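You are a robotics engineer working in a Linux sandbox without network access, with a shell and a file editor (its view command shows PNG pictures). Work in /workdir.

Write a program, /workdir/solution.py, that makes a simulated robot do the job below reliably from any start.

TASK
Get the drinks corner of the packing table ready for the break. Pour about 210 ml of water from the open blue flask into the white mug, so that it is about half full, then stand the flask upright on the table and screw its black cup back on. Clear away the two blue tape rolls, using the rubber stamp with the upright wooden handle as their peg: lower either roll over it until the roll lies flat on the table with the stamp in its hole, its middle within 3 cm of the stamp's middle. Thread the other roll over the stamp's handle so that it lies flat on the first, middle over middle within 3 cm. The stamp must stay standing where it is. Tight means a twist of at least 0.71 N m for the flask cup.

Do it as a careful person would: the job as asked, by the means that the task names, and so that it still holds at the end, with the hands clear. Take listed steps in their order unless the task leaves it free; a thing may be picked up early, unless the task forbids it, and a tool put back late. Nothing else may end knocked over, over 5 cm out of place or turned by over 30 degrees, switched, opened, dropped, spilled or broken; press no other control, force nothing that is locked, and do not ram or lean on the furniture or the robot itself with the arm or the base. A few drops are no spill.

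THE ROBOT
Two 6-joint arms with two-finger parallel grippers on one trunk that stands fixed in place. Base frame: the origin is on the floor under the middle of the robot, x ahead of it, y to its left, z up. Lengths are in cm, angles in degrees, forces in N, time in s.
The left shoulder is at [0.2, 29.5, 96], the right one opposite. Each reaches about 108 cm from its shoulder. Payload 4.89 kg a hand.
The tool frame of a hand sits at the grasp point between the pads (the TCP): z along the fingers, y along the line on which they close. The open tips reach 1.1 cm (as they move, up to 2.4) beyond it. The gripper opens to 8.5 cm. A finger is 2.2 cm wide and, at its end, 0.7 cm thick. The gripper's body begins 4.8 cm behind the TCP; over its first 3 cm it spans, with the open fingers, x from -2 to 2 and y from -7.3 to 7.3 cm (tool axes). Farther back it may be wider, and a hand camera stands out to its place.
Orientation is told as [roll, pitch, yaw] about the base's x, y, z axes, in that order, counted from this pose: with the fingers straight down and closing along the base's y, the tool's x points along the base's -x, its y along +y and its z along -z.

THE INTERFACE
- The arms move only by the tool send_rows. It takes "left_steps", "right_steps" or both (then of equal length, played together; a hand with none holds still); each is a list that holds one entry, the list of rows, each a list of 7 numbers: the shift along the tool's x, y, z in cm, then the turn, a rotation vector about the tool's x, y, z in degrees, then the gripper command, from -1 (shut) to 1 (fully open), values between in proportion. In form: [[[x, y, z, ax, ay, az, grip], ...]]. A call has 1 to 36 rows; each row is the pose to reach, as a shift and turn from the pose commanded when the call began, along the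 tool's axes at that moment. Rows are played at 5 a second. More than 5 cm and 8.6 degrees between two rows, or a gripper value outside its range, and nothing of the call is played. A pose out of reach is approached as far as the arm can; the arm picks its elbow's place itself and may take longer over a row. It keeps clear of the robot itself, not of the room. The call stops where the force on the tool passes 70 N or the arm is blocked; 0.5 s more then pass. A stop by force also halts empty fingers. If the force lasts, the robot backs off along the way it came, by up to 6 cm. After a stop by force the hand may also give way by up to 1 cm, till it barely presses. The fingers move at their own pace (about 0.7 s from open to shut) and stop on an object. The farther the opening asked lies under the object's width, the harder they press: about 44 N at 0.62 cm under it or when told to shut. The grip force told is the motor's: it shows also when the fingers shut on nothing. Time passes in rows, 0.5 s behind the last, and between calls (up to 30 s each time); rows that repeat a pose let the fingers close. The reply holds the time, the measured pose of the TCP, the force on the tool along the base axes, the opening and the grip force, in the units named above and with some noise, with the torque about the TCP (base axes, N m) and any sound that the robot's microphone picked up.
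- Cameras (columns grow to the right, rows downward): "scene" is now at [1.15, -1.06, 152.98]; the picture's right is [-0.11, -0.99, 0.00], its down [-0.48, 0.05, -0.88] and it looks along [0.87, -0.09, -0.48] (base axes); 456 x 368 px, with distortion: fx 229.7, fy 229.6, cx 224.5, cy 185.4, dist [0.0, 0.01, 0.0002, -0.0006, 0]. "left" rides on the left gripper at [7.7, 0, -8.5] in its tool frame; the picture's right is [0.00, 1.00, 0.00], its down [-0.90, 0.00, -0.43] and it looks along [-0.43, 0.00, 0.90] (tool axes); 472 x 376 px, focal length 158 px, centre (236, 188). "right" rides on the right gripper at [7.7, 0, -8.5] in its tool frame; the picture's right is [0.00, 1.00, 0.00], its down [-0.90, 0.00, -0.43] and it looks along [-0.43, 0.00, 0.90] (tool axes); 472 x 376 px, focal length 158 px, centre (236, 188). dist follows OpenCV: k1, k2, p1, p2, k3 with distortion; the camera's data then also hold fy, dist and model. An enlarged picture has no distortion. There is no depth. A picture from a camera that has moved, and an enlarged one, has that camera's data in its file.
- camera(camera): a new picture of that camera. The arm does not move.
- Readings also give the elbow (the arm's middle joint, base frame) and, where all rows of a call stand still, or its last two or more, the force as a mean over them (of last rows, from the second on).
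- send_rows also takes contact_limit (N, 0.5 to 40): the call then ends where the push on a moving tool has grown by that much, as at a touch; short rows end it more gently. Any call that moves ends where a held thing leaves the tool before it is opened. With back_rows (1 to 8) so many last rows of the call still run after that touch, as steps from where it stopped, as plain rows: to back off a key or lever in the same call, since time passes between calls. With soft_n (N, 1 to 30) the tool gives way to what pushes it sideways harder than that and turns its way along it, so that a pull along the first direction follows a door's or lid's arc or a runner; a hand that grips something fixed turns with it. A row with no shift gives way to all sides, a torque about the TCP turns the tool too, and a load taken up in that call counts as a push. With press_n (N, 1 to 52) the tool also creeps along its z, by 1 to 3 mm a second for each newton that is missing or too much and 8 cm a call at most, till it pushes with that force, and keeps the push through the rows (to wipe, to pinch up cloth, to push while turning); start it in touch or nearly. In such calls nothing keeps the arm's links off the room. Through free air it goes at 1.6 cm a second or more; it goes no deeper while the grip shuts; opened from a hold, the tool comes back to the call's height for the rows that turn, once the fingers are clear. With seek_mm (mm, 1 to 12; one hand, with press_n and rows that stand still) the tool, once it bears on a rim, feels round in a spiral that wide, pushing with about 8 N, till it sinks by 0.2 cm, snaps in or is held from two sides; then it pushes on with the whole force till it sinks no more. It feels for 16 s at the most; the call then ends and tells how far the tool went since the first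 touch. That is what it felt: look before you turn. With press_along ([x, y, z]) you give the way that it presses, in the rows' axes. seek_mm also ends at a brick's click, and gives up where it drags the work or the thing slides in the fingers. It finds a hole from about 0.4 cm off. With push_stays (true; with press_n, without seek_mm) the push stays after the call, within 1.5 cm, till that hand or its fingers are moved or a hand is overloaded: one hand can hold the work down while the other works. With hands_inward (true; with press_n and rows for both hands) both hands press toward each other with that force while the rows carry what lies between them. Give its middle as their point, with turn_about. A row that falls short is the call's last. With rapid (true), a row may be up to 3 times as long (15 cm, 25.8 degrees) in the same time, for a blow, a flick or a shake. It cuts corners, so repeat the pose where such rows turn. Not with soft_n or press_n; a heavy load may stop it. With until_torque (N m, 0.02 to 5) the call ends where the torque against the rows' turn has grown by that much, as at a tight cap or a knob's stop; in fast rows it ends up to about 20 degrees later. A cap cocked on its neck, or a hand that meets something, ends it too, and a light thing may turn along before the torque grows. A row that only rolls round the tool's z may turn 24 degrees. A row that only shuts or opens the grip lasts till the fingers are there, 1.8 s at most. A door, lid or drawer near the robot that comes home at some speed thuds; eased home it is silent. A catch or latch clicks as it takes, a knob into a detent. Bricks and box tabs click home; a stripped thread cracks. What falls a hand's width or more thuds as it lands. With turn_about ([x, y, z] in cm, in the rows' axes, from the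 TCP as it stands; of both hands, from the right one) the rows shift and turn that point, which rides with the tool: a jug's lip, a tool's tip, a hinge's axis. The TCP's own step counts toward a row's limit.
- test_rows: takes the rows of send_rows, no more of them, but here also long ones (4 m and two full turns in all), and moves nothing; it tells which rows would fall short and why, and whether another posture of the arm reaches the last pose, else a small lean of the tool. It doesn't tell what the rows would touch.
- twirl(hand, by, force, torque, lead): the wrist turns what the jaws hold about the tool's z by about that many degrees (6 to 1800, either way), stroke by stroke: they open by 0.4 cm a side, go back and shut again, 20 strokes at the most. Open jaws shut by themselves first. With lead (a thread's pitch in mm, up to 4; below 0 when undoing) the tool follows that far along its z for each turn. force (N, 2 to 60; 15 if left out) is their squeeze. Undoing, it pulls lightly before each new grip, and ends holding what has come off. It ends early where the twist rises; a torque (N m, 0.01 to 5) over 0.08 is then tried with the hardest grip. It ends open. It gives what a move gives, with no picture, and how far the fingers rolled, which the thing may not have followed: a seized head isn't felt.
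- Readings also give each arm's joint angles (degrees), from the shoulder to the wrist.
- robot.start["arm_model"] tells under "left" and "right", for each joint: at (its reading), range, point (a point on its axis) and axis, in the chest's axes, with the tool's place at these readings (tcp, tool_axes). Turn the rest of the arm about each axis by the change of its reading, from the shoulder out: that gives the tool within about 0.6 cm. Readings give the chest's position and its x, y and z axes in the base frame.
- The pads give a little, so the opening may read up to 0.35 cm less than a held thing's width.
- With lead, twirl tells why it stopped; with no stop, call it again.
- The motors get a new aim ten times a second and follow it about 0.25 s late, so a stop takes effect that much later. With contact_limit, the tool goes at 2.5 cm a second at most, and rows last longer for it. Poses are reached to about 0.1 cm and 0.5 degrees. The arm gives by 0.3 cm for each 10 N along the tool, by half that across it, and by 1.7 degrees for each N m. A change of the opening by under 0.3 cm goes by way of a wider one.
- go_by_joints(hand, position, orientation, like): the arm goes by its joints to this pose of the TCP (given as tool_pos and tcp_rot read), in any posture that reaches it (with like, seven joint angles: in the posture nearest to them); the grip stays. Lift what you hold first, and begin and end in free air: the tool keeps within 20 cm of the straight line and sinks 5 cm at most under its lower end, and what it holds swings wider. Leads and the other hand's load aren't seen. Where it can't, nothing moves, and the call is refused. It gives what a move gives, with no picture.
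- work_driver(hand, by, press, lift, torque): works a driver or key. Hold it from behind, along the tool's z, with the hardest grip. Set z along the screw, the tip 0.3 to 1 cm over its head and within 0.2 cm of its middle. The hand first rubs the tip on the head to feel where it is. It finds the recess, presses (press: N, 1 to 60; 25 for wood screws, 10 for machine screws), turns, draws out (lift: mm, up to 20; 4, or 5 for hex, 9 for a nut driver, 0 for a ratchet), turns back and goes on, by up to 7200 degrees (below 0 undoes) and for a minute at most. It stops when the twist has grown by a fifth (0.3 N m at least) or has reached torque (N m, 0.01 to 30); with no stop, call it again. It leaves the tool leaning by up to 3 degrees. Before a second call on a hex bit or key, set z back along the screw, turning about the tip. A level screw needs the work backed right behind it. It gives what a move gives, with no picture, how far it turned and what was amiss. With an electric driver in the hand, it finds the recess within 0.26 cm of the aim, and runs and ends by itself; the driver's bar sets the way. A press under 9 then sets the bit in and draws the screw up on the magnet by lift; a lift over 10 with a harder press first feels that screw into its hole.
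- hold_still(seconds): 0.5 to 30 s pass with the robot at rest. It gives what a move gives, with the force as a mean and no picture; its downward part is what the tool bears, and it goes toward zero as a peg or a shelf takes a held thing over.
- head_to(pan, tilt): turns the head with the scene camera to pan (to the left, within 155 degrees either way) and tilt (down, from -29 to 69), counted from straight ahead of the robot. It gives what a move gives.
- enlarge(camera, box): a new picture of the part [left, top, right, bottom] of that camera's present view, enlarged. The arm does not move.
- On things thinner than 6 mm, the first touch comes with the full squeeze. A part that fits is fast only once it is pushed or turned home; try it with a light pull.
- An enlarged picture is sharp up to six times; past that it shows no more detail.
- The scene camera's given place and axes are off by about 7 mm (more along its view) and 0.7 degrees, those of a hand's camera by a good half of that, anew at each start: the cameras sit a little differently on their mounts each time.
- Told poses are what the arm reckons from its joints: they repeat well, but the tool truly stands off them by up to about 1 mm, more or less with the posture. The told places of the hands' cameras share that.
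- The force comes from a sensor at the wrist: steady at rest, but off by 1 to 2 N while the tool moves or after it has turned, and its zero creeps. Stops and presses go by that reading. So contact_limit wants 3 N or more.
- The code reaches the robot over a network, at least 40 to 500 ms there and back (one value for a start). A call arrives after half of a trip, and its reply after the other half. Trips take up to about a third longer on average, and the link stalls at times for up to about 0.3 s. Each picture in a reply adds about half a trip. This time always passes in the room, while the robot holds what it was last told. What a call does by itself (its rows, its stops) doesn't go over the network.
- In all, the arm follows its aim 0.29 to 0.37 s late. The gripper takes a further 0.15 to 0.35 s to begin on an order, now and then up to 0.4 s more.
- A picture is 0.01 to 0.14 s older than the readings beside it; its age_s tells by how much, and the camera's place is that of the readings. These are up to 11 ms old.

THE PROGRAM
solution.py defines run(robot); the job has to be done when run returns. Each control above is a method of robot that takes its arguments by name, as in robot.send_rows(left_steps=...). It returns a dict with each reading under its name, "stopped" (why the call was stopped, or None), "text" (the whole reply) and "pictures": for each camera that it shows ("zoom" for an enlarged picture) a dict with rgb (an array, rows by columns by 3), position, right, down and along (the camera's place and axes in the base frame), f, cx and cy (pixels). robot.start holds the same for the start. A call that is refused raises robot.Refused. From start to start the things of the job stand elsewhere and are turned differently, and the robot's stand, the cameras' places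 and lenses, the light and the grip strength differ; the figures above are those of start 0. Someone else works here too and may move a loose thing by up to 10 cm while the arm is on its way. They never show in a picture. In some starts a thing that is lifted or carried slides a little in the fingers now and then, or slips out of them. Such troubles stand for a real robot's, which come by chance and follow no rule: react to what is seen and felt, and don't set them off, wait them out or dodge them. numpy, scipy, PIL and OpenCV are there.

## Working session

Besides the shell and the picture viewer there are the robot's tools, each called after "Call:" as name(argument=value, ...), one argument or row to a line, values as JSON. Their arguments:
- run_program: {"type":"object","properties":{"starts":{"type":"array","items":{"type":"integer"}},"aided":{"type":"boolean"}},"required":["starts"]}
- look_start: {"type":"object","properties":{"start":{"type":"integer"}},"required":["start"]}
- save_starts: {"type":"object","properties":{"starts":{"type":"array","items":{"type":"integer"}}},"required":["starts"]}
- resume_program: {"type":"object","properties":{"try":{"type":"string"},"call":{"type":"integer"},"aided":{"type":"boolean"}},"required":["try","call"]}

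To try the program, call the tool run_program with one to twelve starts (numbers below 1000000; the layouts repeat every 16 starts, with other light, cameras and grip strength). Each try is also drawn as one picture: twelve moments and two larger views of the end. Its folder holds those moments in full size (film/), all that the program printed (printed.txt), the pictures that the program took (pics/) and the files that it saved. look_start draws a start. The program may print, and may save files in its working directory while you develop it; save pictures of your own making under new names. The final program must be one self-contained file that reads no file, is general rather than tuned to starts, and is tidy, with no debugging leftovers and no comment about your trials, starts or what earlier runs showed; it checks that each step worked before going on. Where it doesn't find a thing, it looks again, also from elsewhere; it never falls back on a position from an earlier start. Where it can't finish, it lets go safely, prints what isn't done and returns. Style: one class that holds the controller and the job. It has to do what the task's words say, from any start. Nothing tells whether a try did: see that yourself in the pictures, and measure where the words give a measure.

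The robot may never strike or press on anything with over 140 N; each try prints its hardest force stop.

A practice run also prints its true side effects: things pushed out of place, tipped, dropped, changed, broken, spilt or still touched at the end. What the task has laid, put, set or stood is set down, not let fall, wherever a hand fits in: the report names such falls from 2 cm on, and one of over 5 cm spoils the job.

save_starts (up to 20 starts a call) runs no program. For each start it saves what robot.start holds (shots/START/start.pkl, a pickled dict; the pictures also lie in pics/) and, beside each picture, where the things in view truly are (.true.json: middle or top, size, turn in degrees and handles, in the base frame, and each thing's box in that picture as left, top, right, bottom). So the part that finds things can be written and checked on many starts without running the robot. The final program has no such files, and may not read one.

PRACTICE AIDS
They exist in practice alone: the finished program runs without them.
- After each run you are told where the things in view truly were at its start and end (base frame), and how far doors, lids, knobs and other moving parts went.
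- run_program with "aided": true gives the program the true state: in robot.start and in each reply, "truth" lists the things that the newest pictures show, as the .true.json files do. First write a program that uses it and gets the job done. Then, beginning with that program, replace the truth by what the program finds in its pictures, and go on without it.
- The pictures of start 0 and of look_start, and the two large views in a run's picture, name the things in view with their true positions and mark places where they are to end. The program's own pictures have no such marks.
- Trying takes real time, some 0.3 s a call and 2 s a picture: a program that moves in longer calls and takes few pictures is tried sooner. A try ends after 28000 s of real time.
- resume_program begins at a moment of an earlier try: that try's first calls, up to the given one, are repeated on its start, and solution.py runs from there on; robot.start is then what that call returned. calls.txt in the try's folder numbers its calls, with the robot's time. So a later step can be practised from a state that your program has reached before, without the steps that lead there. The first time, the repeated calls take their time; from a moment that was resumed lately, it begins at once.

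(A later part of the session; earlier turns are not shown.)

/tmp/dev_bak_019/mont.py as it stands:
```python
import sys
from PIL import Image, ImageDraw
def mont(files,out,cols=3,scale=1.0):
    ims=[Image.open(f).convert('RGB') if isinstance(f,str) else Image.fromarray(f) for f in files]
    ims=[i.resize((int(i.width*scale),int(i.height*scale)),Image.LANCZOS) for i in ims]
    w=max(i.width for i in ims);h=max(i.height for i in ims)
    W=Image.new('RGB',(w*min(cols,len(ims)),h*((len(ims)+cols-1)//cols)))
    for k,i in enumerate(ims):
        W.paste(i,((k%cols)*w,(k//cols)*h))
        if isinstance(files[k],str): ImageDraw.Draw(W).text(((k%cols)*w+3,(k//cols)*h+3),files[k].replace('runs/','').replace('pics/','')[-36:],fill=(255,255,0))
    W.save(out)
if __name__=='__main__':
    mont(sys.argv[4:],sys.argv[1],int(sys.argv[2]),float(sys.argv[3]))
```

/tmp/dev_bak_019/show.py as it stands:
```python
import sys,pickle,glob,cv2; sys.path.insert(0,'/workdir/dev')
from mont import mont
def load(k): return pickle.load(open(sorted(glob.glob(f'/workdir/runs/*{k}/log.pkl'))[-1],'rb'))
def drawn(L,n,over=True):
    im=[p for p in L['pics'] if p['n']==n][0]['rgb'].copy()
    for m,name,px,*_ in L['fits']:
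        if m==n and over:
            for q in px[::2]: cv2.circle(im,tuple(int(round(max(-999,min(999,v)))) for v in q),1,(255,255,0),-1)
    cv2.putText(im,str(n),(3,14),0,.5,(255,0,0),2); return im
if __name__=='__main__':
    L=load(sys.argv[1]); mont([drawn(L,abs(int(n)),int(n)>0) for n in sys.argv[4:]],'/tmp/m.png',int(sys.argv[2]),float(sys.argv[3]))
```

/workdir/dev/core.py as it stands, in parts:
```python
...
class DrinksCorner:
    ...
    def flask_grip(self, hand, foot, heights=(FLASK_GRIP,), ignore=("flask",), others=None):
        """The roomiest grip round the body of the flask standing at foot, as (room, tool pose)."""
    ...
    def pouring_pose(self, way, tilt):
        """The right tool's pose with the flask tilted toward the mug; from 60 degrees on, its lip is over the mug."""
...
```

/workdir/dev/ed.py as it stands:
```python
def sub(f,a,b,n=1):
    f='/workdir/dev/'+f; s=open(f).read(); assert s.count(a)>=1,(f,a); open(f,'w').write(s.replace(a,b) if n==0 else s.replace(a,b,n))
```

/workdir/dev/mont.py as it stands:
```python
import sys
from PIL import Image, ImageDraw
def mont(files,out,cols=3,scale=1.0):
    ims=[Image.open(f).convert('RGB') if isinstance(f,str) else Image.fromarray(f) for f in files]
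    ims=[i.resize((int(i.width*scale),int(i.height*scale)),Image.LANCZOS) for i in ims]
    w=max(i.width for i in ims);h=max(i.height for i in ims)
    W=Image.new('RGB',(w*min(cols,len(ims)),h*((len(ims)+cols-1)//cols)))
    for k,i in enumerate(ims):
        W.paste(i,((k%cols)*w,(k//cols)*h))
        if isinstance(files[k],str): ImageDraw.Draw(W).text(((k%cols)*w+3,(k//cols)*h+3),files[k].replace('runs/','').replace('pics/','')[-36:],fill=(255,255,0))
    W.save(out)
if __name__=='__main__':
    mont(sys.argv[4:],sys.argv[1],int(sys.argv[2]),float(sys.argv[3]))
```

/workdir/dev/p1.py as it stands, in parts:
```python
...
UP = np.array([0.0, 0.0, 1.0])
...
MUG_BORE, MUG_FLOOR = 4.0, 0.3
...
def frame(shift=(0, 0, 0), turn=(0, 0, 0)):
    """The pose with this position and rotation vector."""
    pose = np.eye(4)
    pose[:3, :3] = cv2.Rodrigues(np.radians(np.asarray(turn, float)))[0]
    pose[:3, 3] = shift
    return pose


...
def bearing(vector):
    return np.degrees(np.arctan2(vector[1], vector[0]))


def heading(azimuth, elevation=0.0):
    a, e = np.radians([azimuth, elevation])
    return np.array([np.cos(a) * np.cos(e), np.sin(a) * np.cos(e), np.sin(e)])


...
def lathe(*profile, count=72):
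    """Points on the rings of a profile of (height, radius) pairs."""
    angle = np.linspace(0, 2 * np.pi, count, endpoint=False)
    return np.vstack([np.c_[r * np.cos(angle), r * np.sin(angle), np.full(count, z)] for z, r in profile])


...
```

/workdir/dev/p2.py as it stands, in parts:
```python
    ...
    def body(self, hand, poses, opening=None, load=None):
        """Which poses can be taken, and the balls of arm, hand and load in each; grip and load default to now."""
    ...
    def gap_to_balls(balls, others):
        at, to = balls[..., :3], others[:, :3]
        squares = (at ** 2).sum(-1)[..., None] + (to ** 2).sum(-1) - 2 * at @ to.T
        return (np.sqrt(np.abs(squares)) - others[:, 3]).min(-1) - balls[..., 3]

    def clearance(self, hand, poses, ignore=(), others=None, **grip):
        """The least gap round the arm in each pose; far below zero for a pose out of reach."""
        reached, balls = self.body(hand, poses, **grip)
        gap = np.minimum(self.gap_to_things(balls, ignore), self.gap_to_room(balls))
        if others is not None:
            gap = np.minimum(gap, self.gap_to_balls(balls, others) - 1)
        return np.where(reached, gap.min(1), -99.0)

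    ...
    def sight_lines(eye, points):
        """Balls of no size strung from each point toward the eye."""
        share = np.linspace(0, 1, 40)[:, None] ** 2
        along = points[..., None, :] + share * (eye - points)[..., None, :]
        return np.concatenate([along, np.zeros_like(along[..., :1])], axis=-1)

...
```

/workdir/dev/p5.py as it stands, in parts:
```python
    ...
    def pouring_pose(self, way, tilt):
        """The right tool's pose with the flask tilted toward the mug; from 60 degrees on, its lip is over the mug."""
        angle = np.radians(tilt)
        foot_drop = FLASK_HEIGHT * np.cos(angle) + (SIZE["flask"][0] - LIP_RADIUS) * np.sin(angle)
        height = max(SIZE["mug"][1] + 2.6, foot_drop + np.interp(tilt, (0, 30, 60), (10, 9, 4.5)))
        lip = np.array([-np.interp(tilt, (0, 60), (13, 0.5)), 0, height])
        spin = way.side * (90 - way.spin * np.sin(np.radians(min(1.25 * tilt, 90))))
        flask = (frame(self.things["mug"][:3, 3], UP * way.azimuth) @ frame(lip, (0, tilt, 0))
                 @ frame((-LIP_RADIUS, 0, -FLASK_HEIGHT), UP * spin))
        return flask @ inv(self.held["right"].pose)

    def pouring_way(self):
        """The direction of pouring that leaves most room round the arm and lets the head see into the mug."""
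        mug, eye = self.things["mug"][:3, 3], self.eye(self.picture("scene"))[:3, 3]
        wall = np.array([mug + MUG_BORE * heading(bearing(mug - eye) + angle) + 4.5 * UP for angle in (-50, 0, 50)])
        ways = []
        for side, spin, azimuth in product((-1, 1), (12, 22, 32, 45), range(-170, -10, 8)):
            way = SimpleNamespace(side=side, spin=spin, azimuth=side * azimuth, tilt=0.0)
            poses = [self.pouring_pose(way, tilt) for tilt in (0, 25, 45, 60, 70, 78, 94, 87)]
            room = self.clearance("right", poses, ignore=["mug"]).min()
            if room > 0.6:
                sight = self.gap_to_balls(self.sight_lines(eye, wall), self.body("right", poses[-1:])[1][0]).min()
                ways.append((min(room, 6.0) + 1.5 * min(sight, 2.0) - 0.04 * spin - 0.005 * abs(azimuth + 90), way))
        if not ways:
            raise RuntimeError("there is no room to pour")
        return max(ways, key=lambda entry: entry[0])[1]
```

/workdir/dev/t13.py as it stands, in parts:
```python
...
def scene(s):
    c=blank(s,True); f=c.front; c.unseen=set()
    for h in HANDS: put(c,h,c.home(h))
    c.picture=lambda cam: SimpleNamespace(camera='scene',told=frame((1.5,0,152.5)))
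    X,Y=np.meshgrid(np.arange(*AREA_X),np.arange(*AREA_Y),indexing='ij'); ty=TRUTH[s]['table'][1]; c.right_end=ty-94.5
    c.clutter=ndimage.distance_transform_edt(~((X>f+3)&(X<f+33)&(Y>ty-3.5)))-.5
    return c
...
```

```bash
cd /workdir; cat dev/p7.py
```

```text
    # ---------------------------------------------------------------- the cup

    def stand_cup_up(self):
        """Looks how the cup rests on the table and, while it is toppled, turns it a quarter toward upright."""
        for _ in range(4):
            self.unseen.add("cup")
            self.find("flask", "cup")
            if self.cup_rest == UPRIGHT:
                return
            plan = self.with_room(self.righting_plan)
            self.things["cup"] = plan.place
            self.take(plan.hand, "cup", self.top_stages(plan.grip), OPEN)
            load = self.held[plan.hand]
            load.pose, load.origin, self.cup_rest = load.pose @ plan.turn, plan.seat, self.cup_rest - 1
            self.clear_hands()
        raise RuntimeError("the cup does not come to stand")

    def close_flask(self):
        """One hand holds the flask while the other puts the cup on and screws it tight."""
        self.stand_cup_up()
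        plan = self.with_room(self.closing_plan)
        turner, holder, foot = plan.turner, plan.holder, self.things["flask"][:3, 3]
        self.seats["cup"] = frame(foot + CUP_SEAT * UP)
        if "cup" not in self.settled:
            self.take(turner, "cup", self.top_stages(plan.pick), OPEN)
        self.travel(turner, frame(CUP_HOVER * UP) @ plan.turn)
        self.reach_for(holder, "flask", self.side_stages(plan.hold), OPEN)
        self.things["flask"] = self.upright(self.tool(holder))
        correction = frame(self.things["flask"][:3, 3] - foot)
        self.seats["cup"] = correction @ self.seats["cup"]
        if turner in self.held:
            self.seat_cup(turner)
        self.way_out[turner] = CUP_HOVER * UP
        self.set_grip(turner, OPEN)
        if self.move(turner, correction @ plan.turn, contact_limit=6):
            raise RuntimeError("the hand touched something on its way to the cup")
        self.screw_down(turner, holder)
        self.set_grip(turner, OPEN)
        self.withdraw(turner)
        self.check_seated("cup", turner)

    def seat_cup(self, hand):
        """Lowers the cup over the flask's neck, feeling for it if need be."""
        self.check_load(hand)
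        seat = self.seats["cup"] @ frame(turn=UP * bearing((self.tool(hand) @ self.held[hand].pose)[:, 0]))
        self.move(hand, self.holding_at(hand, seat, 6.5))
        if self.lower_onto(hand, seat) > 1.2:
            self.play(hand, [self.tool(hand)] * 4, press_n=8, seek_mm=7)
        if apart(self.tool(hand), self.holding_at(hand, seat)) > 1.5:
            self.move(hand, frame(6 * UP) @ self.tool(hand))
            self.held[hand].sure = False
            raise RuntimeError("the cup caught on the flask's neck")
        del self.held[hand]
        self.settle("cup")

    def screw_down(self, turner, holder):
        """Turns the cup stroke by stroke until it is snug, then tightens it."""
        grip = self.tool(turner)
        for _ in range(7):
            self.set_grip(turner, OPEN)
            self.play(turner, self.line(self.tool(turner), grip @ frame(turn=-54 * UP)))
            untwisted = self.state[holder + "_torque"][2]
            if self.set_grip(turner, 0) < GRIP_WIDTH["cup"] - 0.9:
                self.settled.discard("cup")
                self.unseen.add("cup")
                raise RuntimeError("the cup is not on the flask")
            stroke = [self.tool(turner) @ frame(UP * angle * CUP_LEAD / 360, UP * angle) for angle in range(3, 109, 3)]
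            if self.play(turner, stroke, until_torque=0.4) and self.tighten(turner, holder, untwisted):
                return
        raise RuntimeError("the cup does not come tight")

    def tighten(self, turner, holder, untwisted):
        """Turns on in small steps; True if the twist that the holding hand feels comes safely above tight."""
        twists = [0.0, 0.0]
        while len(twists) < 28 and min(twists[-2:]) < 1.35 * TIGHT_NM and twists[-1] < 1.6 * TIGHT_NM:
            self.play(turner, [self.tool(turner) @ frame(turn=1.4 * UP)] * 3)
            twists.append(untwisted - self.state[holder + "_torque"][2])
        self.twist = max(twists)
        return self.twist > 1.15 * TIGHT_NM

    # ---------------------------------------------------------------- the rolls

    def stack_rolls(self, count):
        """Lays rolls round the stamp until this many lie there."""
        self.find("stamp", *ROLLS)
        self.settled -= set(ROLLS) - self.rolls_round(self.things["stamp"])
        for level in range(len(self.settled.intersection(ROLLS)), count):
            self.lay_roll(level)

    def lay_roll(self, level):
        """Lowers a roll over the stamp, onto the table (level 0) or onto the first roll (level 1)."""
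        plan = self.with_room(partial(self.roll_plan, level))
        name, hand, stamp, hover = plan.name, plan.hand, self.things["stamp"], ROLL_HOVER - ROLL_HEIGHT * level
        self.seats[name] = plan.seat
        self.take(hand, name, self.top_stages(plan.grip), ROLL_OPENING)
        self.travel(hand, self.holding_at(hand, plan.seat, hover))
        self.check_load(hand, 0)
        self.check_place("stamp", hand, "scene")
        self.seats[name] = seat = frame(self.things["stamp"][:3, 3] - stamp[:3, 3]) @ plan.seat
        self.move(hand, self.holding_at(hand, seat, hover - 2.5))
        self.check_load(hand, 0)
        if self.lower_onto(hand, seat) > 0.8:
            self.move(hand, self.holding_at(hand, seat, hover))
            raise RuntimeError("the roll caught on the stamp")
        self.release(hand, ROLL_RELEASE)
        self.check_place("stamp", hand, "scene")
        self.check_seated(name, hand)
        self.settle(name)

    # ---------------------------------------------------------------- the job

    def succeeds(self, what, *actions):
        try:
            for action in actions:
                action()
        except (RuntimeError, self.robot.Refused) as trouble:
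            print(f"While trying to {what}: {trouble}.")
            return False
        return True

    def give_up(self):
        """Frees the hands, in the orderly way if that can be done."""
        if not any(self.succeeds("clear the hands", self.rest, self.clear_hands) for _ in range(2)):
            letting_go = [partial(self.let_go, hand) for hand in self.held]
            self.succeeds("let go", *letting_go, self.clear_hands)

    def do_job(self):
        steps = [("look over the table", self.survey),
                 ("pour the water", self.pour),
                 ("stand the flask on the table", partial(self.find, "flask")),
                 ("screw the cup on", self.close_flask),
                 ("lay the first roll round the stamp", partial(self.stack_rolls, 1)),
                 ("lay the second roll on the first", partial(self.stack_rolls, 2))]
        for index, (what, step) in enumerate(steps):
            if not any(self.succeeds(what, self.rest, self.clear_hands, step) for _ in range(ATTEMPTS)):
                self.give_up()
                print("Not done: " + "; ".join(what for what, _ in steps[index:]) + ".")
                return
        print(f"Done: about {self.water:.0f} ml are in the mug, the cup is on the flask with {self.twist:.2f} N m, "
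              "and both rolls lie round the stamp.")


def run(robot):
    DrinksCorner(robot).do_job()
```

```bash
cd /workdir/dev; cat mc.py; echo ------; cat t13.py; echo ------; cat t15.py; echo -----; cat dbg.py; echo ----; cat off.py; echo ---; cat build.sh; cat sum.sh; cat ed.py
```

```text
# offline Monte-Carlo: planner feasibility and routes after things are displaced
from off import *
import collections,atexit
ROUTES=[]; atexit.register(lambda: pickle.dump(ROUTES,open(f'/tmp/routes_{sys.argv[1]}_{sys.argv[2]}.pkl','wb')))
rng=np.random.default_rng(int(sys.argv[1])); what=sys.argv[2]; N=int(sys.argv[3]); verbose=len(sys.argv)>4
def corners(c,h,rows):
    P=np.array([(r@c.held[h].pose)[:3,3] for r in [c.tool(h)]+rows]); d=np.diff(P,axis=0); d/=norm(d,axis=1,keepdims=True)+1e-9
    k=[0]+[i+1 for i in range(len(d)-1) if d[i]@d[i+1]<.97]+[len(P)-1]; return ' '.join(str((P[i]-(0,0,90)).round().astype(int).tolist()) for i in k)
def go(c,h,g,tag):
    t=time.time(); r=c.route(h,c.tool(h),g,c.held.get(h)) or c.route(h,c.tool(h),g,c.held.get(h),1.0)
    if r is None: pickle.dump((c.__dict__|dict(picture=0,robot=0),h,g),open(f'/tmp/noroute{s}.pkl','wb')); raise RuntimeError('no route '+tag+str(c.clearance(h,[c.tool(h),g],others=c.other_arm(h)))+h)
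    if verbose and h in c.held: print('   ',tag,corners(c,h,r),round(time.time()-t,1))
    put(c,h,g); ROUTES.append((s,tag,h,r))
def hold(c,h,name,grip,rise,w):
    pose=inv(grip)@frame(c.things[name][:3,3],UP*bearing(-grip[:,0])); c.held[h]=SimpleNamespace(name=name,pose=pose,origin=grip@pose); c.state[h+'_opening']=w; put(c,h,frame(rise*UP)@grip)
def displace(c,name,ty,far=10):
    for _ in range(200):
        p=frame(rng.uniform(3,far)*heading(rng.uniform(0,360)))@c.things[name]; r=SIZE[kind_of(name)][0] if name!='mug' else 5
        b=np.array([[*p[:2,3],90,r]])
        if min(norm(p[:2,3]-q[:2,3])-r-(SIZE[kind_of(n)][0] if n!='mug' else 5) for n,q in c.things.items() if n!=name)>1 and c.front+r+1<p[0,3]<c.front+42 and ty-94.5+r+1<p[1,3]<ty-4.5-r:
            c.things[name]=p; return
bad=collections.Counter()
def shift(c):
    bad['shifted']+=1
    h=max(HANDS[::-1],key=lambda h:min(c.flask_grip(h,c.things['flask'][:3,3])[0],.2)); room,g=c.flask_grip(h,c.things['flask'][:3,3])
    if room<LEAST_ROOM: raise RuntimeError('shift grip')
    go(c,h,c.drawn_back(g,10),'to flask2'); hold(c,h,'flask',g,4,7.4)
    g=c.flask_spot(h)
    go(c,h,c.holding_at(h,g,3),'to spot2'); put(c,h,c.drawn_back(c.holding_at(h,g),10)); c.held={}; c.things['flask']=g; c.state[h+'_opening']=8.5
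    go(c,h,c.home(h),'park')
for s in range(16):
  for it in range(N):
    c=blank(s,True); f=c.front; c.unseen=set()
    for h in HANDS: put(c,h,c.home(h))
    c.picture=lambda cam: SimpleNamespace(camera='scene',told=frame((1.5,0,152.5)))
    X,Y=np.meshgrid(np.arange(*AREA_X),np.arange(*AREA_Y),indexing='ij'); ty=TRUTH[s]['table'][1]; c.right_end=ty-94.5+rng.uniform(-3.5,2.5); c.front+=rng.uniform(-2.8,1.2); c.unseen=set()
    c.clutter=ndimage.distance_transform_edt(~((X>f+3)&(X<f+33)&(Y>ty-3.5)))-.5
    if verbose: print(s)
    try:
        if what in('flask','mug'): displace(c,what,ty)
        room,g=c.flask_grip('right',c.things['flask'][:3,3])
        if room<LEAST_ROOM: raise RuntimeError('flask grip')
        go(c,'right',c.drawn_back(g,10),'to flask'); hold(c,'right','flask',g,4,7.4)
        w=c.pouring_way(); go(c,'right',c.pouring_pose(w,0),'to mug'); PP=[c.pouring_pose(w,t) for t in range(0,101,5)]; ROUTES.append((s,'pour','right',ROUTES[-1][3]+PP))
        g=c.flask_spot('right'); print(s,g[:2,3].round().astype(int).tolist(),round(bearing(g[:,0])),end=' ',flush=True); go(c,'right',c.holding_at('right',g,3),'to spot'); put(c,'right',c.drawn_back(c.holding_at('right',g),10)); c.held={}; c.things['flask']=frame(.4*heading(rng.uniform(0,360)))@g; c.state['right_opening']=8.5
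        go(c,'right',c.home('right'),'park')
        if what=='cup': displace(c,'cup',ty,30)
        if what=='flask2': displace(c,'flask',ty)
        P=c.closing_plan()
        if not P: shift(c); P=c.closing_plan()
        if not P: raise RuntimeError('closing room')
        if verbose: print('    closing',P.turner,round(P.room,1),'pour room',round(c.clearance('right',PP,ignore=['mug','flask']).min(),1),w)
        go(c,P.turner,frame(9*UP)@P.pick,'to cup'); hold(c,P.turner,'cup',P.pick,5,7.3); go(c,P.turner,frame(8*UP)@P.turn,'cup over')
        go(c,P.holder,c.drawn_back(P.hold,10),'holder'); c.held={}; c.seats['cup']=0; c.settle('cup'); c.state[P.turner+'_opening']=8.5
        for h in (P.holder,P.turner): go(c,h,c.home(h),'park2')
        for level in (0,1):
            p=c.roll_plan(level)
            if what=='roll' and p: displace(c,p.name,ty); p=c.roll_plan(level)
            if not p: shift(c); p=c.roll_plan(level)
            if not p: raise RuntimeError(f'roll room {level}')
            c.state[p.hand+'_opening']=4.2; go(c,p.hand,frame(9*UP)@p.grip,'to roll'); hold(c,p.hand,p.name,p.grip,5,2.0)
            go(c,p.hand,c.holding_at(p.hand,p.seat,ROLL_HOVER-2.5*level),'roll over'); c.held={}; c.settled.add(p.name); c.things[p.name]=p.seat
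            put(c,p.hand,frame(11*UP)@p.lay); go(c,p.hand,c.home(p.hand),'park3')
    except RuntimeError as e:
        bad[str(e)]+=1; print(s,e,{n:p[:2,3].round().astype(int).tolist() for n,p in c.things.items()})
print(what,dict(bad),'of',16*N)
------
from off import *
def scene(s):
    c=blank(s,True); f=c.front; c.unseen=set()
    for h in HANDS: put(c,h,c.home(h))
    c.picture=lambda cam: SimpleNamespace(camera='scene',told=frame((1.5,0,152.5)))
    X,Y=np.meshgrid(np.arange(*AREA_X),np.arange(*AREA_Y),indexing='ij'); ty=TRUTH[s]['table'][1]; c.right_end=ty-94.5
    c.clutter=ndimage.distance_transform_edt(~((X>f+3)&(X<f+33)&(Y>ty-3.5)))-.5
    return c
if __name__=='__main__':
  for s in map(int,sys.argv[1:]):
    c=scene(s); del c.things['flask']
    if s==4: c.things['mug']=frame((71,-28,90))
    sweeps=[[(p.room,c.body(p.hand,[p.grip,p.lay])[1]) for p in c.roll_plans(n,1)] for n in ROLLS]
    print(s,{n:p[:2,3].round().astype(int).tolist() for n,p in c.things.items()},'aside/grip/close')
    xs=c.front+np.arange(7,32,3.5); print('     ',*[f'{x:11.0f}' for x in xs])
    for y in np.arange(c.right_end+8.5,25,3.5):
        row=[]
        for x in xs:
            spot=frame((x,y,90)); c.things.pop('flask',None); ball=np.array([[x,y,90,3.8]])
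            if min(c.gap_to_things(ball)[0],c.gap_to_room(ball)[0])<2.5: row.append('          -'); continue
            aside=min([max(min(3*r,c.gap_to_thing(b,'flask',spot).min()) for r,b in P) for P in sweeps]+[10])
            g=max(c.flask_grip('right',spot[:3,3])[0],-9); row.append(f'{aside:3.0f}/{g:3.0f}/{c.room_to_close(spot):3.1f}')
        print(f'{y:5.0f}',*row)
------
from off import *
from show import files
def view(c,f):
    j=json.load(open(f[:-3]+'json')); return c.as_view('scene',j|dict(rgb=cv2.imread(f)[...,::-1]))
def sup(c,v,g):
    o=[]
    for c.cup_rest in range(3):
        F=c.search(v,'cup',[g],UNCALIBRATED if 0 else STANDING); o.append(F[0].support if F else 0)
        if c.cup_rest==1 and F: b=F[0]; opp=max([f.support for f in F if f.pose[:3,0]@b.pose[:3,0]<.7]+[0]); ex=f'yaw {bearing(b.pose[:,0]):.0f} other yaw {opp:.2f} {b.pose[:2,3]}'
    return np.array(o),ex if F else ''
if __name__=='__main__':
  c=blank(12); F=files('/workdir/runs/033_start204'); print(*sup(c,view(c,F[255]),frame((63,0,90))))
  R=[]
  for d in sorted(glob.glob('/workdir/runs/0[23][1-4]*')):
    s=int(d.split('start')[1]); c=blank(s,True)
    try: F=files(d)
    except: continue
    for n in sorted(F):
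        if 80<n<95 and 'zoom' in F[n]:
            v=view(c,F[n])
            if v.told[0,3]<10 and norm(c.project(v,carried(c.things['cup'],3.3*UP))[0]-v.size/2)<15 and v.f>900: R.append(sup(c,v,c.things['cup'])[0]); break
  R=np.array(R); print(len(R)); print(np.percentile(R,[0,10,50,90,100],axis=0)); print(np.sort(R[:,0]-R[:,1:].max(1))[:10])
-----
import sys,pickle,time,functools,traceback; sys.path.insert(0,'/workdir/dev')
import core
from core import *
np.set_printoptions(precision=2,suppress=True,linewidth=200)
def ps(p): return f"{p[:3,3].round(2)} lean {lean_of(p):.1f}"
KEY={'flask':'vacuum flask','mug':'enamel mug','roll':'masking tape','stamp':'stamp','cup':'cup'}
class Spy:
    def __init__(s,robot):
        s.r=robot; s.start=robot.start; s.Refused=robot.Refused; s.n=0; s.t=robot.start.get('time',0); s.pics=[]; s.seen={}; s.c=None
    def watch(s,truth):
        for t in truth or []:
            k=[k for k,v in KEY.items() if t['name'].endswith(v)]
            if not k or 'centre' not in t: continue
            c=np.array(t['centre']); old=s.seen.setdefault(k[0],[])
            if old and min(norm(c-o) for o in old)>0.25 and k[0] not in [kind_of(l.name) for l in s.c.held.values()]:
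                print(f"   [{s.n}] TRUE {k[0]} now {c} tilt {t.get('tilt')} was {min(old,key=lambda o:norm(c-o))}")
            if not old or min(norm(c-o) for o in old)>0.25: old.append(c)
    def __getattr__(s,k):
        f=getattr(s.r,k)
        def g(**kw):
            r=f(**kw); s.n+=1; s.t=r.get('time',s.t)
            if r.get('pictures'): s.watch(r.get('truth'))
            for c,p in r.get('pictures',{}).items():
                p['n']=s.n; p['cam']=kw.get('camera'); p['truth']=r.get('truth'); s.pics.append({a:b for a,b in p.items() if a!='rgb'})
            if r.get('stopped'): print(f"   [{s.n}] {k} STOP {r['stopped'][:90]}",r.get('left_opening'),r.get('right_opening'))
            snd={a:b for a,b in r.items() if 'sound' in a.lower() and b}
            if snd: print(f"   [{s.n}] SOUND {snd}")
            return r
        return g
class Dbg(DrinksCorner):
    def __init__(s,robot):
        super().__init__(Spy(robot)); s.robot.c=s; s.fits=[]; s.depth=0; s.snaps={}; s.recent=[]
    def say(s,*a): print(f"[{s.robot.n} {s.robot.t:.0f}s]"+' '*s.depth,*a)
    @staticmethod
    def as_view(camera,picture):
        v=DrinksCorner.as_view(camera,picture); v.n=picture.get('n'); v.truth=picture.get('truth'); return v
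    def log(s,name,f,tag='',hand=None):
        if f is None: s.say(tag,name,'NOT SEEN',[round(float(x.support),2) for x in s.recent[-3:]]); return
        pts=s.outline(f.view,kind_of(name),f.pose)[0]; s.fits.append((f.view.n,name,s.project(f.view,carried(f.pose,pts))[0],f.pose,f.support))
        e=''
        T=[t for t in (f.view.truth or []) if t['name'].endswith(KEY[kind_of(name)])]
        if T:
            mid=carried(f.pose,UP*{'flask':12.65,'mug':4,'roll':1.25,'stamp':3.95,'cup':3.3}[kind_of(name)])
            e='err %s'%min([mid-np.array(t['centre']) for t in T],key=norm).round(2)
            if hand:
                t=min(T,key=lambda t:norm(mid-t['centre'])); ld=s.held[hand]; nom=s.tool(hand)@ld.first_pose
                e+=f" TRUE slid {(np.array(t['centre'])-carried(nom,carried(inv(f.pose),mid))).round(1)} tilt {t['tilt']} vs {lean_of(nom):.0f}"
        if hand:
            rel=inv(s.tool(hand)@s.held[hand].first_pose)@f.pose
            e+=f" open {s.state[hand+'_opening']} rel {rel[:3,3].round(1)} {turn_of(rel).round(1)}"
        s.say(tag,name,f.view.camera,ps(f.pose),f"yaw {bearing(f.pose[:,0]):.0f} sup {f.support:.2f}",e)
    def fit(s,*a,**k):
        f=super().fit(*a,**k); s.recent=s.recent[-40:]+[f]; return f
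    def confirm(s,name,wide,guess,*a,**k):
        s.recent=[]; f=super().confirm(name,wide,guess,*a,**k); s.log(name,f,'confirm'); return f
    def check_load(s,hand,*a):
        ld=s.held[hand]; ld.__dict__.setdefault('first_pose',ld.pose); s.recent=[]
        try: return super().check_load(hand,*a)
        finally:
            if s.recent: s.log(ld.name,max(s.recent,key=lambda f:f.support),'in hand',hand)
    def mug_view(s):
        try: return super().mug_view()
        finally: s.log('mug',s.recent[-1],'watch')
    def water_in_mug(s,view,mug):
        w=super().water_in_mug(view,mug); s.say('LEVEL',round(lean_of(s.tool('right')@s.held['right'].pose),1),w and round(w),'before',round(s.water),'Fz',s.state['right_force'][2]); return w
    def lower_onto(s,hand,seat):
        h=super().lower_onto(hand,seat); s.say(s.held[hand].name,'down at',round(h,2),s.state[hand+'_force'],s.tool(hand)[:3,3]); return h
    def play(s,hand,poses,**k):
        r=super().play(hand,poses,**k)
        if 'cup' in s.settled and len(s.way_out)==2 and s.opening[hand]==0: s.say('twist',s.state[hand+'_joint angles'][-1],s.state['left_torque'],s.state['right_torque'],s.state[hand+'_gripper_force'])
        return r
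    def roll_plan(s,level):
        p=super().roll_plan(level); s.say('roll plan',p and (p.name,p.hand,round(float(p.room),1))); return p
    def snapshot(s):
        s.snaps[s.robot.n]=pickle.dumps({k:v for k,v in s.__dict__.items() if k not in('robot','fits','snaps','state','depth','recent')}|{'state':{k:v for k,v in s.state.items() if k!='pictures'}})
    def save(s):
        pickle.dump(dict(pics=s.robot.pics,fits=s.fits,snaps=s.snaps,mount=s.mount),open('log.pkl','wb'))
def traced(name):
    f=getattr(Dbg,name)
    @functools.wraps(f)
    def g(s,*a,**k):
        s.snapshot()
        s.say('>',name,*[ps(x) if isinstance(x,np.ndarray) and x.shape==(4,4) else x if isinstance(x,(str,int,float)) else '' for x in a]); s.depth+=1
        try: return f(s,*a,**k)
        except RuntimeError as e:
            if not hasattr(e,'told'): s.say('!!',name,e); e.told=1
            raise
        finally: s.depth-=1
    setattr(Dbg,name,g)
for n in 'travel find survey calibrate review flask_spot pouring_way close_flask stack_rolls lay_roll take_flask pour fill_mug seat_cup screw_down shift_flask clear_hands set_down take let_go reach_for'.split():
    if hasattr(Dbg,n): traced(n)
def go(robot,body,resume=None):
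    keep=sys.stdout; sys.stdout=open('out.txt','w',buffering=1)
    if resume:
        robot.start.setdefault('arm_model',pickle.load(open('/workdir/shots/0/start.pkl','rb'))['arm_model'])
        if 'chest position' not in robot.start: robot.start.update(robot.hold_still(seconds=.5))
    c=Dbg(robot)
    if resume:
        st=c.state; c.__dict__.update(pickle.loads(pickle.load(open(f'/workdir/runs/{resume[0]}/log.pkl','rb'))['snaps'][resume[1]])); c.state=st; c.robot.n=resume[1]
    try: body(c)
    except Exception: traceback.print_exc(file=sys.stdout)
    finally: c.say('END cpu',round(time.process_time())); c.snapshot(); c.save(); sys.stdout=keep
----
import sys,pickle,glob,json,time; sys.path.insert(0,'/workdir/dev')
from core import *
from mont import mont
TRUTH={int(k):v for k,v in json.load(open('/workdir/dev/truth.json')).items()}
def blank(s=0,things=False):
    c=DrinksCorner(SimpleNamespace(start=pickle.load(open(f'/workdir/shots/{s%16}/start.pkl','rb'))))
    if things:
        c.things={n:frame((*TRUTH[s%16][n],90)) for n in THINGS}; c.front=TRUTH[s%16]['table'][0]-33.8
    return c
def put(c,h,pose):
    c.state[h+'_tool_pos']=pose[:3,3]; c.state[h+'_tcp_rot']=Rotation.from_matrix(pose[:3,:3]@np.diag([-1.,1,-1])).as_euler('xyz',degrees=True)
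np.set_printoptions(precision=2,suppress=True,linewidth=200)
---
cd /workdir/dev; cat p[0-9].py > core.py; python3 -c "import core"
for d in /workdir/runs/$1*; do echo "== $(basename $d) $(grep -E 'down at' $d/out.txt | sed 's/.*\] *\(.*\) down at \([-0-9.]*\).*/\1 \2/' | tr '\n' ';')"; grep -E "While|Not done|Done|Error|END|SOUND|left the tool" $d/out.txt | cut -c1-130; done
def sub(f,a,b,n=1):
    f='/workdir/dev/'+f; s=open(f).read(); assert s.count(a)>=1,(f,a); open(f,'w').write(s.replace(a,b) if n==0 else s.replace(a,b,n))
```

```bash
cd /workdir/dev; cat ends.py; cat drops.py; cat show.py
```

```text
import sys,glob,json,cv2,numpy as np
sys.path.insert(0,'/workdir/dev'); from show import files
T=json.load(open('/workdir/dev/truth.json')); rows=[]
for d in sorted(glob.glob(f'/workdir/runs/{sys.argv[1]}*')):
    s=int(d.split('start')[1]); t=T[str(s%16)]; F=files(d); J={n:json.load(open(f[:-3]+'json')) for n,f in F.items()}
    def px(j,p): v=np.array(p)-j['position']; z=v@j['along']; return np.array([v@j['right']/z*j['f']+j['cx'],v@j['down']/z*j['f']+j['cy']])
    Z=[n for n in F if 'zoom' in F[n]]
    mug=[n for n in Z if J[n]['position'][0]<10 and J[n]['f']>1000 and np.linalg.norm(px(J[n],(*t['mug'],94))-(228,184))<40][-1]
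    cup=[n for n in Z if J[n]['position'][0]>30 and J[n]['position'][2]>125][-1]
    ims=[cv2.imread(F[mug]),cv2.imread(F[cup]),cv2.imread(F[Z[-1]]),cv2.imread([f for f in F.values() if 'scene' in f][-1])[90:230,215:390]]
    ims=[cv2.resize(i,(236,188),interpolation=cv2.INTER_AREA if k<3 else cv2.INTER_CUBIC) for k,i in enumerate(ims)]; cv2.putText(ims[0],str(s),(3,16),0,.6,(0,0,255),2); rows.append(np.hstack(ims)); print(s,'stamp',t['stamp'])
cv2.imwrite('/tmp/m.png',np.vstack([np.hstack(rows[i:i+2]) for i in range(0,len(rows),2)]))
import sys,glob,json,cv2,numpy as np
sys.path.insert(0,'/workdir/dev'); from show import files
T=json.load(open('/workdir/dev/truth.json')); out=[]
for d in sorted(glob.glob(f'/workdir/runs/{sys.argv[1]}*')):
    s=int(d.split('start')[1]); t=T[str(s%16)]; F=files(d); J={n:json.load(open(f[:-3]+'json')) for n,f in F.items()}
    def px(j,p): v=np.array(p)-j['position']; z=v@j['along']; return np.array([v@j['right']/z*j['f']+j['cx'],v@j['down']/z*j['f']+j['cy']])
    M=[n for n in F if 'zoom' in F[n] and J[n]['position'][0]<10 and J[n]['f']>1000 and np.linalg.norm(px(J[n],(*t['mug'],95))-(228,184))<50]
    R=[n for n in M if 110<n<240 and 'scene' in F.get(n-1,'')]
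    n=next((a for a,b in zip(R,R[1:]) if a>160 and 'right' not in F.get(a+1,'')),R[-1])
    im=cv2.imread(F[n])[100:340,110:410]; im=np.clip((im-np.median(im))*1.8+130,0,255).astype(np.uint8); cv2.putText(im,f'{s} {n}',(3,16),0,.6,(0,0,255),2); out.append(im)
cv2.imwrite('/tmp/m.png',np.vstack([np.hstack(out[i:i+6]) for i in range(0,len(out),6)]))
import sys,pickle,glob,cv2,os; sys.path.insert(0,'/workdir/dev')
from mont import mont
def files(d):
    calls=[int(l.split()[0]) for l in open(d+'/calls.txt') if l.split()[3] in('camera','enlarge')]
    fs=[f for f in sorted(glob.glob(d+'/pics/*.png'),key=lambda f:int(os.path.basename(f).split('_')[0])) if '/000_' not in f]; assert len(fs)==len(calls),(len(fs),len(calls))
    return dict(zip(calls,fs))
def drawn(d,L,n,over=True):
    im=cv2.imread(files(d)[n])[...,::-1].copy()
    for m,name,px,*_ in L['fits']:
        if m==n and over:
            for q in px[::2]: cv2.circle(im,tuple(int(round(max(-999,min(999,v)))) for v in q),1,(255,255,0),-1)
    cv2.putText(im,str(n),(3,14),0,.5,(255,0,0),2); return im
if __name__=='__main__':
    d=sorted(glob.glob(f'/workdir/runs/*{sys.argv[1]}'))[-1]
    L=pickle.load(open(d+'/log.pkl','rb')) if os.path.exists(d+'/log.pkl') else dict(fits=[])
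    mont([drawn(d,L,abs(int(n)),int(n)>0) for n in sys.argv[4:]],'/tmp/m.png',int(sys.argv[2]),float(sys.argv[3]))
```

```bash
cd /workdir/dev; cat > t16.py <<'EOF'
from t13 import *
def ways(c):
    mug, eye = c.things["mug"][:3, 3], np.array([1.5,0,152.5])
    wall = np.array([mug + MUG_BORE * heading(bearing(mug - eye) + angle) + 4.5 * UP for angle in (-50, 0, 50)])
    rim = mug+lathe((7.8,4.35),count=12); W=[]
    for side, spin, azimuth in product((-1, 1), (12, 22, 32, 45), range(-170, -10, 8)):
        way = SimpleNamespace(side=side, spin=spin, azimuth=side * azimuth, tilt=0.0)
        poses = [c.pouring_pose(way, tilt) for tilt in (0, 25, 45, 55, 74, 78, 94, 87)]
        room = c.clearance("right", poses, ignore=["mug"]).min()
        if room > 0.6:
            arm=c.body('right',poses)[1]
            sight = c.gap_to_balls(c.sight_lines(eye, wall), arm[-1]).min()
            hid=[(c.gap_to_balls(c.sight_lines(eye, rim), arm[k]).min(1)<0).mean() for k in (0,3,4,7)]
            W.append((min(room, 6.0) + 1.5 * min(sight, 2.0) - 0.04 * spin - 0.005 * abs(azimuth + 90), side,spin,way.azimuth,room,sight,*hid))
    return np.array(sorted(W,reverse=True))
if __name__=='__main__':
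  for s in range(16):
    c=scene(s); room,g=c.flask_grip('right',c.things['flask'][:3,3])
    pose=inv(g)@frame(c.things['flask'][:3,3],UP*bearing(-g[:,0])); c.held['right']=SimpleNamespace(name='flask',pose=pose,origin=g@pose); c.state['right_opening']=7.4
    W=ways(c); print(s,c.things['mug'][:2,3],'right_end',c.right_end)
    for side in (-1,1):
        w=W[W[:,1]==side]
        if len(w): print('   ',len(w),w[0])
EOF
python3 t16.py
```

```text
0 [ 82.11 -27.34] right_end -46.5
    21 [ 8.12 -1.   22.   90.    8.94  2.19  0.    0.    0.    0.  ]
    40 [  4.01   1.    45.   -74.     7.53  -0.07   1.     1.     0.83   0.5 ]
1 [ 78.86 -31.84] right_end -51.5
    18 [ 8.12 -1.   22.   90.    7.9   3.09  0.    0.    0.    0.  ]
    41 [  4.09   1.    45.   -82.     6.32  -0.04   1.     1.     0.83   0.5 ]
2 [ 83.82 -35.26] right_end -56.5
    25 [ 8.12 -1.   22.   90.    9.75  3.29  0.    0.    0.    0.  ]
    44 [  4.1    1.    32.   -82.     7.23  -0.39   1.     0.83   0.92   0.67]
3 [ 64.08 -41.02] right_end -56.5
    32 [ 8.52 -1.   12.   90.    8.39  2.94  0.    0.    0.    0.  ]
    51 [  4.31   1.    45.   -90.    13.56   0.08   1.     1.     0.75   0.5 ]
4 [ 65.71 -23.95] right_end -51.5
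    46 [ 8.52 -1.   12.   90.   15.08  2.47  0.    0.    0.    0.17]
    45 [   5.56    1.     12.   -114.      7.35    0.11    0.58    0.58    0.17    0.42]
5 [ 60.03 -28.67] right_end -46.5
    45 [ 8.52 -1.   12.   90.    9.96  2.42  0.    0.    0.    0.08]
    45 [   5.67    1.     12.   -114.      8.21    0.18    0.75    0.67    0.25    0.5 ]
6 [ 83.59 -43.04] right_end -51.5
    8 [ 3.46 -1.   32.   74.    2.44  1.59  0.    0.    0.    0.  ]
    25 [  3.33   1.    45.   -66.     7.6   -0.5    0.33   0.75   0.67   0.67]
7 [ 71.48 -36.72] right_end -56.5
    30 [ 8.12 -1.   22.   90.    9.9   3.01  0.    0.    0.    0.  ]
    44 [  2.63   1.    45.   -74.     5.46  -0.63   0.92   0.83   0.58   0.58]
8 [ 70.25 -41.31] right_end -56.5
    27 [ 8.52 -1.   12.   90.    6.72  3.09  0.    0.    0.    0.  ]
    50 [  4.69   1.    45.   -90.    11.01   0.32   1.     1.     0.83   0.58]
9 [ 57.74 -39.16] right_end -51.5
    27 [ 8.44 -1.   12.   74.    6.32  2.45  0.    0.    0.    0.08]
    50 [   5.72    1.     12.   -130.     14.48    0.26    0.33    0.67    0.08    0.25]
10 [ 71.02 -21.85] right_end -56.5
    38 [ 8.08 -1.   22.   98.   18.81  2.74  0.    0.    0.    0.  ]
    28 [   1.46    1.     22.   -114.      5.63   -2.11    0.42    1.      0.5     0.5 ]
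11 [ 71.8  -20.92] right_end -56.5
    25 [ 8.08 -1.   22.   98.    6.37  2.75  0.    0.    0.    0.  ]
    24 [   2.18    1.     22.   -114.      6.57   -1.88    0.42    1.      0.5     0.5 ]
12 [ 79.52 -30.89] right_end -51.5
    21 [ 8.12 -1.   22.   90.    8.63  3.09  0.    0.    0.    0.  ]
    41 [  3.79   1.    45.   -82.    11.94  -0.24   1.     1.     0.75   0.5 ]
13 [ 67.79 -26.19] right_end -51.5
    41 [ 8.52 -1.   12.   90.   13.21  2.6   0.    0.    0.    0.08]
    45 [  4.48   1.    45.   -82.     6.2    0.21   1.     1.     0.83   0.67]
14 [ 61.8  -29.91] right_end -51.5
    49 [ 8.52 -1.   12.   90.   11.31  2.51  0.    0.    0.    0.08]
    49 [   3.91    1.     12.   -114.      4.76   -0.17    0.75    0.75    0.33    0.5 ]
15 [ 85.59 -25.29] right_end -51.5
    11 [ 7.13 -1.   32.   90.    5.41  3.02  0.    0.    0.    0.  ]
    31 [  3.12   1.    45.   -58.     5.49  -0.27   0.42   0.75   0.67   0.75]
```

```bash
cd /workdir/dev; cat > t17.py <<'EOF'
from t16 import *
for s,re in ((6,-49),(6,-51.5),(8,-49),(3,-49)):
    c=scene(s); c.right_end=re; room,g=c.flask_grip('right',c.things['flask'][:3,3])
    pose=inv(g)@frame(c.things['flask'][:3,3],UP*bearing(-g[:,0])); c.held['right']=SimpleNamespace(name='flask',pose=pose,origin=g@pose); c.state['right_opening']=7.4
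    W=ways(c); print(s,re); print(W[W[:,1]==-1][:12])
EOF
python3 t17.py; grep -l "start6\b" -r /dev/null; ls -d ../runs/*start{6,22,38,54,70,640006,345678} 2>/dev/null
```

```text
6 -49
[[-0.87 -1.   45.   66.    1.03  0.01  0.    0.    0.    0.33]
 [-1.06 -1.   32.   66.    1.03 -0.46  0.    0.    0.    0.33]
 [-1.87 -1.   45.   58.    2.54 -1.63  0.    0.    0.    0.42]
 [-3.23 -1.   22.   66.    1.03 -2.18  0.    0.    0.33  0.5 ]]
6 -51.5
[[ 3.46 -1.   32.   74.    2.44  1.59  0.    0.    0.    0.  ]
 [ 3.13 -1.   22.   82.    1.05  2.82  0.    0.    0.    0.  ]
 [ 2.   -1.   22.   74.    2.44  0.34  0.    0.    0.    0.33]
 [ 1.63 -1.   45.   66.    3.53  0.01  0.    0.    0.    0.33]
 [ 1.56 -1.   45.   74.    1.43  1.34  0.    0.    0.    0.  ]
 [ 1.44 -1.   32.   66.    3.53 -0.46  0.    0.    0.    0.33]
 [ 0.63 -1.   45.   58.    5.04 -1.63  0.    0.    0.    0.42]
 [-0.73 -1.   22.   66.    3.53 -2.18  0.    0.    0.33  0.5 ]]
8 -49
[[ 3.49 -1.   12.   82.    1.01  3.    0.    0.    0.    0.08]
 [ 3.31 -1.   32.   74.    1.67  2.39  0.    0.    0.    0.08]
 [ 3.09 -1.   22.   82.    1.01  3.    0.    0.    0.    0.08]
 [ 2.79 -1.   45.   74.    1.67  2.49  0.    0.    0.    0.08]
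 [ 2.79 -1.   12.   74.    1.67  1.12  0.    0.    0.    0.08]
 [ 2.69 -1.   32.   82.    1.01  3.    0.    0.    0.    0.08]
 [ 2.67 -1.   45.   66.    2.76  1.22  0.    0.    0.    0.08]
 [ 2.   -1.   45.   58.    4.27 -0.2   0.    0.    0.    0.33]
 [ 1.93 -1.   22.   74.    1.67  0.81  0.    0.    0.    0.17]
 [ 1.77 -1.   32.   66.    2.76  0.27  0.    0.    0.    0.33]
 [ 0.61 -1.   12.   66.    2.76 -1.04  0.    0.    0.25  0.33]
 [-1.2  -1.   22.   66.    2.76 -1.97  0.    0.    0.25  0.42]]
3 -49
[[ 4.4  -1.   12.   74.    1.96  2.14  0.    0.    0.    0.08]
 [ 4.13 -1.   45.   66.    3.05  2.09  0.    0.    0.    0.08]
 [ 3.84 -1.   45.   58.    4.56  0.83  0.    0.    0.    0.25]
 [ 3.78 -1.   12.   82.    1.3   2.83  0.    0.    0.    0.08]
 [ 3.6  -1.   32.   74.    1.96  2.45  0.    0.    0.    0.08]
 [ 3.41 -1.   12.   90.    0.89  2.94  0.    0.    0.    0.  ]
 [ 3.38 -1.   22.   82.    1.3   2.83  0.    0.    0.    0.08]
 [ 3.15 -1.   22.   74.    1.96  1.43  0.    0.    0.    0.08]
 [ 3.08 -1.   45.   74.    1.96  2.68  0.    0.    0.    0.08]
 [ 3.01 -1.   22.   90.    0.89  2.94  0.    0.    0.    0.  ]
 [ 2.98 -1.   32.   82.    1.3   2.83  0.    0.    0.    0.08]
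 [ 2.69 -1.   12.   66.    3.05  0.16  0.    0.    0.08  0.25]]
../runs/010_start22
../runs/020_start38
../runs/021_start54
../runs/022_start70
../runs/024_start345678
../runs/024_start640006
```

```bash
cd /workdir/dev; cat t14.py; echo ----; cat t12.py; ls ../runs | tail -30; ls ../runs/033_start204 ../runs/022_start70
```

```text
import sys,glob,json,cv2,numpy as np
from show import files
T=json.load(open('/workdir/dev/truth.json')); rows=[]
for a in sys.argv[1:]:
    d=glob.glob(f'/workdir/runs/{a}')[0]; s=int(d.split('start')[1]); t=T[str(s%16)]; F=files(d); J={n:json.load(open(f[:-3]+'json')) for n,f in F.items()}
    C={int(l.split()[0]):l.split()[3] for l in open(d+'/calls.txt')}
    R=[n for n in F if 'zoom' in F[n] and 'scene' in F.get(n-1,'') and C.get(n-2)=='hold_still' and 'right' in F.get(n+1,'')]
    R=R+[R[-1]+4]; print(R); R=[R[int(i)] for i in np.linspace(0,len(R)-2,9).round()]+R[-1:]
    out=[]
    for n in R:
        im=cv2.GaussianBlur(cv2.imread(F[n]),(0,0),1.2)[20:340,190:380].astype(float); im=np.clip((im-np.median(im[180:280,100:]))*3+130,0,255).astype(np.uint8); cv2.putText(im,f'{s} {n}',(3,16),0,.6,(0,0,255),2); out.append(im)
    rows.append(np.hstack(out))
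cv2.imwrite('/tmp/m.png',np.vstack(rows))
----
# right_end / front from the saved pictures of all unaided runs
from off import *
from show import files
for d in sorted(glob.glob('/workdir/runs/02[0-4]*')):
    s=int(d.split('start')[1]); c=blank(s,True); tf=c.front; F=files(d); N=sorted(F); J={n:json.load(open(F[n][:-3]+'json')) for n in N}
    def px(j,p): v=np.array(p)-j['position']; z=v@j['along']; return np.array([v@j['right']/z*j['f']+j['cx'],v@j['down']/z*j['f']+j['cy']])
    T=[n for n in N if all(n+k in F and 'zoom' in F[n+k] and J[n+k]['position'][0]<10 and J[n+k]['f']<800 and norm(px(J[n+k],(74,y,98))-(228,184))<25 for k,y in enumerate((-33,0,33)))]
    out=[]
    for n in T[:2]:
        w=SimpleNamespace(tiles=[c.as_view('scene',J[n+k]|dict(rgb=cv2.imread(F[n+k])[...,::-1])) for k in range(3)])
        c.find_front(w); out.append((n,round(c.front-tf,1),c.right_end-TRUTH[s%16]['table'][1]+94.5))
    print(s,s%16,*[f'{a}: {b:.1f} {e:.1f} |' for a,b,e in out],end='   ')
028_start21
029_start27
029_start30
030_start27
030_start30
031_start101
031_start105
031_start110
031_start117
031_start133
031_start75
031_start76
031_start77
031_start78
031_start87
031_start89
031_start94
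032_start77
033_start200
033_start201
033_start202
033_start203
033_start204
033_start205
033_start206
033_start207
033_start208
033_start209
033_start211
033_start213
../runs/022_start70:
calls.txt
film
film.png
pics
printed.txt
solution.py

../runs/033_start204:
calls.txt
film
film.png
pics
printed.txt
solution.py
```

```bash
cd /workdir/dev; python3 - <<'EOF'
from ed import sub
sub('p5.py','''        spin = way.side * (90 - way.spin * np.sin(np.radians(min(1.25 * tilt, 90))))''','''        spin = way.spin * np.sin(np.radians(min(1.25 * tilt, 90))) - 90''')
sub('p5.py','''        for side, spin, azimuth in product((-1, 1), (12, 22, 32, 45), range(-170, -10, 8)):
            way = SimpleNamespace(side=side, spin=spin, azimuth=side * azimuth, tilt=0.0)''','''        for spin, azimuth in product((12, 22, 32, 45), range(18, 171, 4)):
            way = SimpleNamespace(spin=spin, azimuth=azimuth, tilt=0.0)''')
sub('p5.py','''0.005 * abs(azimuth + 90), way))''','''0.005 * abs(azimuth - 90), way))''')
sub('p5.py','''"""The direction of pouring that leaves most room round the arm and lets the head see into the mug."""''','''"""The leftward direction of pouring that leaves most room round the arm and lets the head see into the mug."""''')
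EOF
sh build.sh; sed -n 240,275p ../runs/033_start204/calls.txt | cut -c1-150; cat wrapper.py
```

```text
240 318.6 s enlarge
241 321.6 s send_rows
242 323.8 s send_rows
243 326.3 s send_rows
244 326.7 s camera
245 327.4 s enlarge
246 331.7 s send_rows
247 333.2 s hold_still
248 335.7 s send_rows
249 338.8 s send_rows
250 343.1 s send_rows
251 343.5 s camera
252 344.2 s enlarge
253 344.9 s camera
254 345.6 s enlarge
255 346.2 s enlarge
256 346.9 s enlarge
257 347.6 s enlarge
258 348.2 s enlarge
259 349.3 s enlarge
260 350.0 s enlarge
261 352.3 s enlarge
262 353.0 s enlarge
263 353.7 s enlarge
264 354.4 s enlarge
265 358.8 s send_rows
266 360.3 s hold_still
267 360.7 s camera
268 361.4 s enlarge
269 362.1 s enlarge
270 362.7 s enlarge
271 364.6 s enlarge
272 365.3 s enlarge
273 366.0 s enlarge
274 369.3 s send_rows
275 370.8 s hold_still
import sys; sys.path.insert(0,'/workdir/dev')
from dbg import *
def run(robot): go(robot,Dbg.do_job)
```

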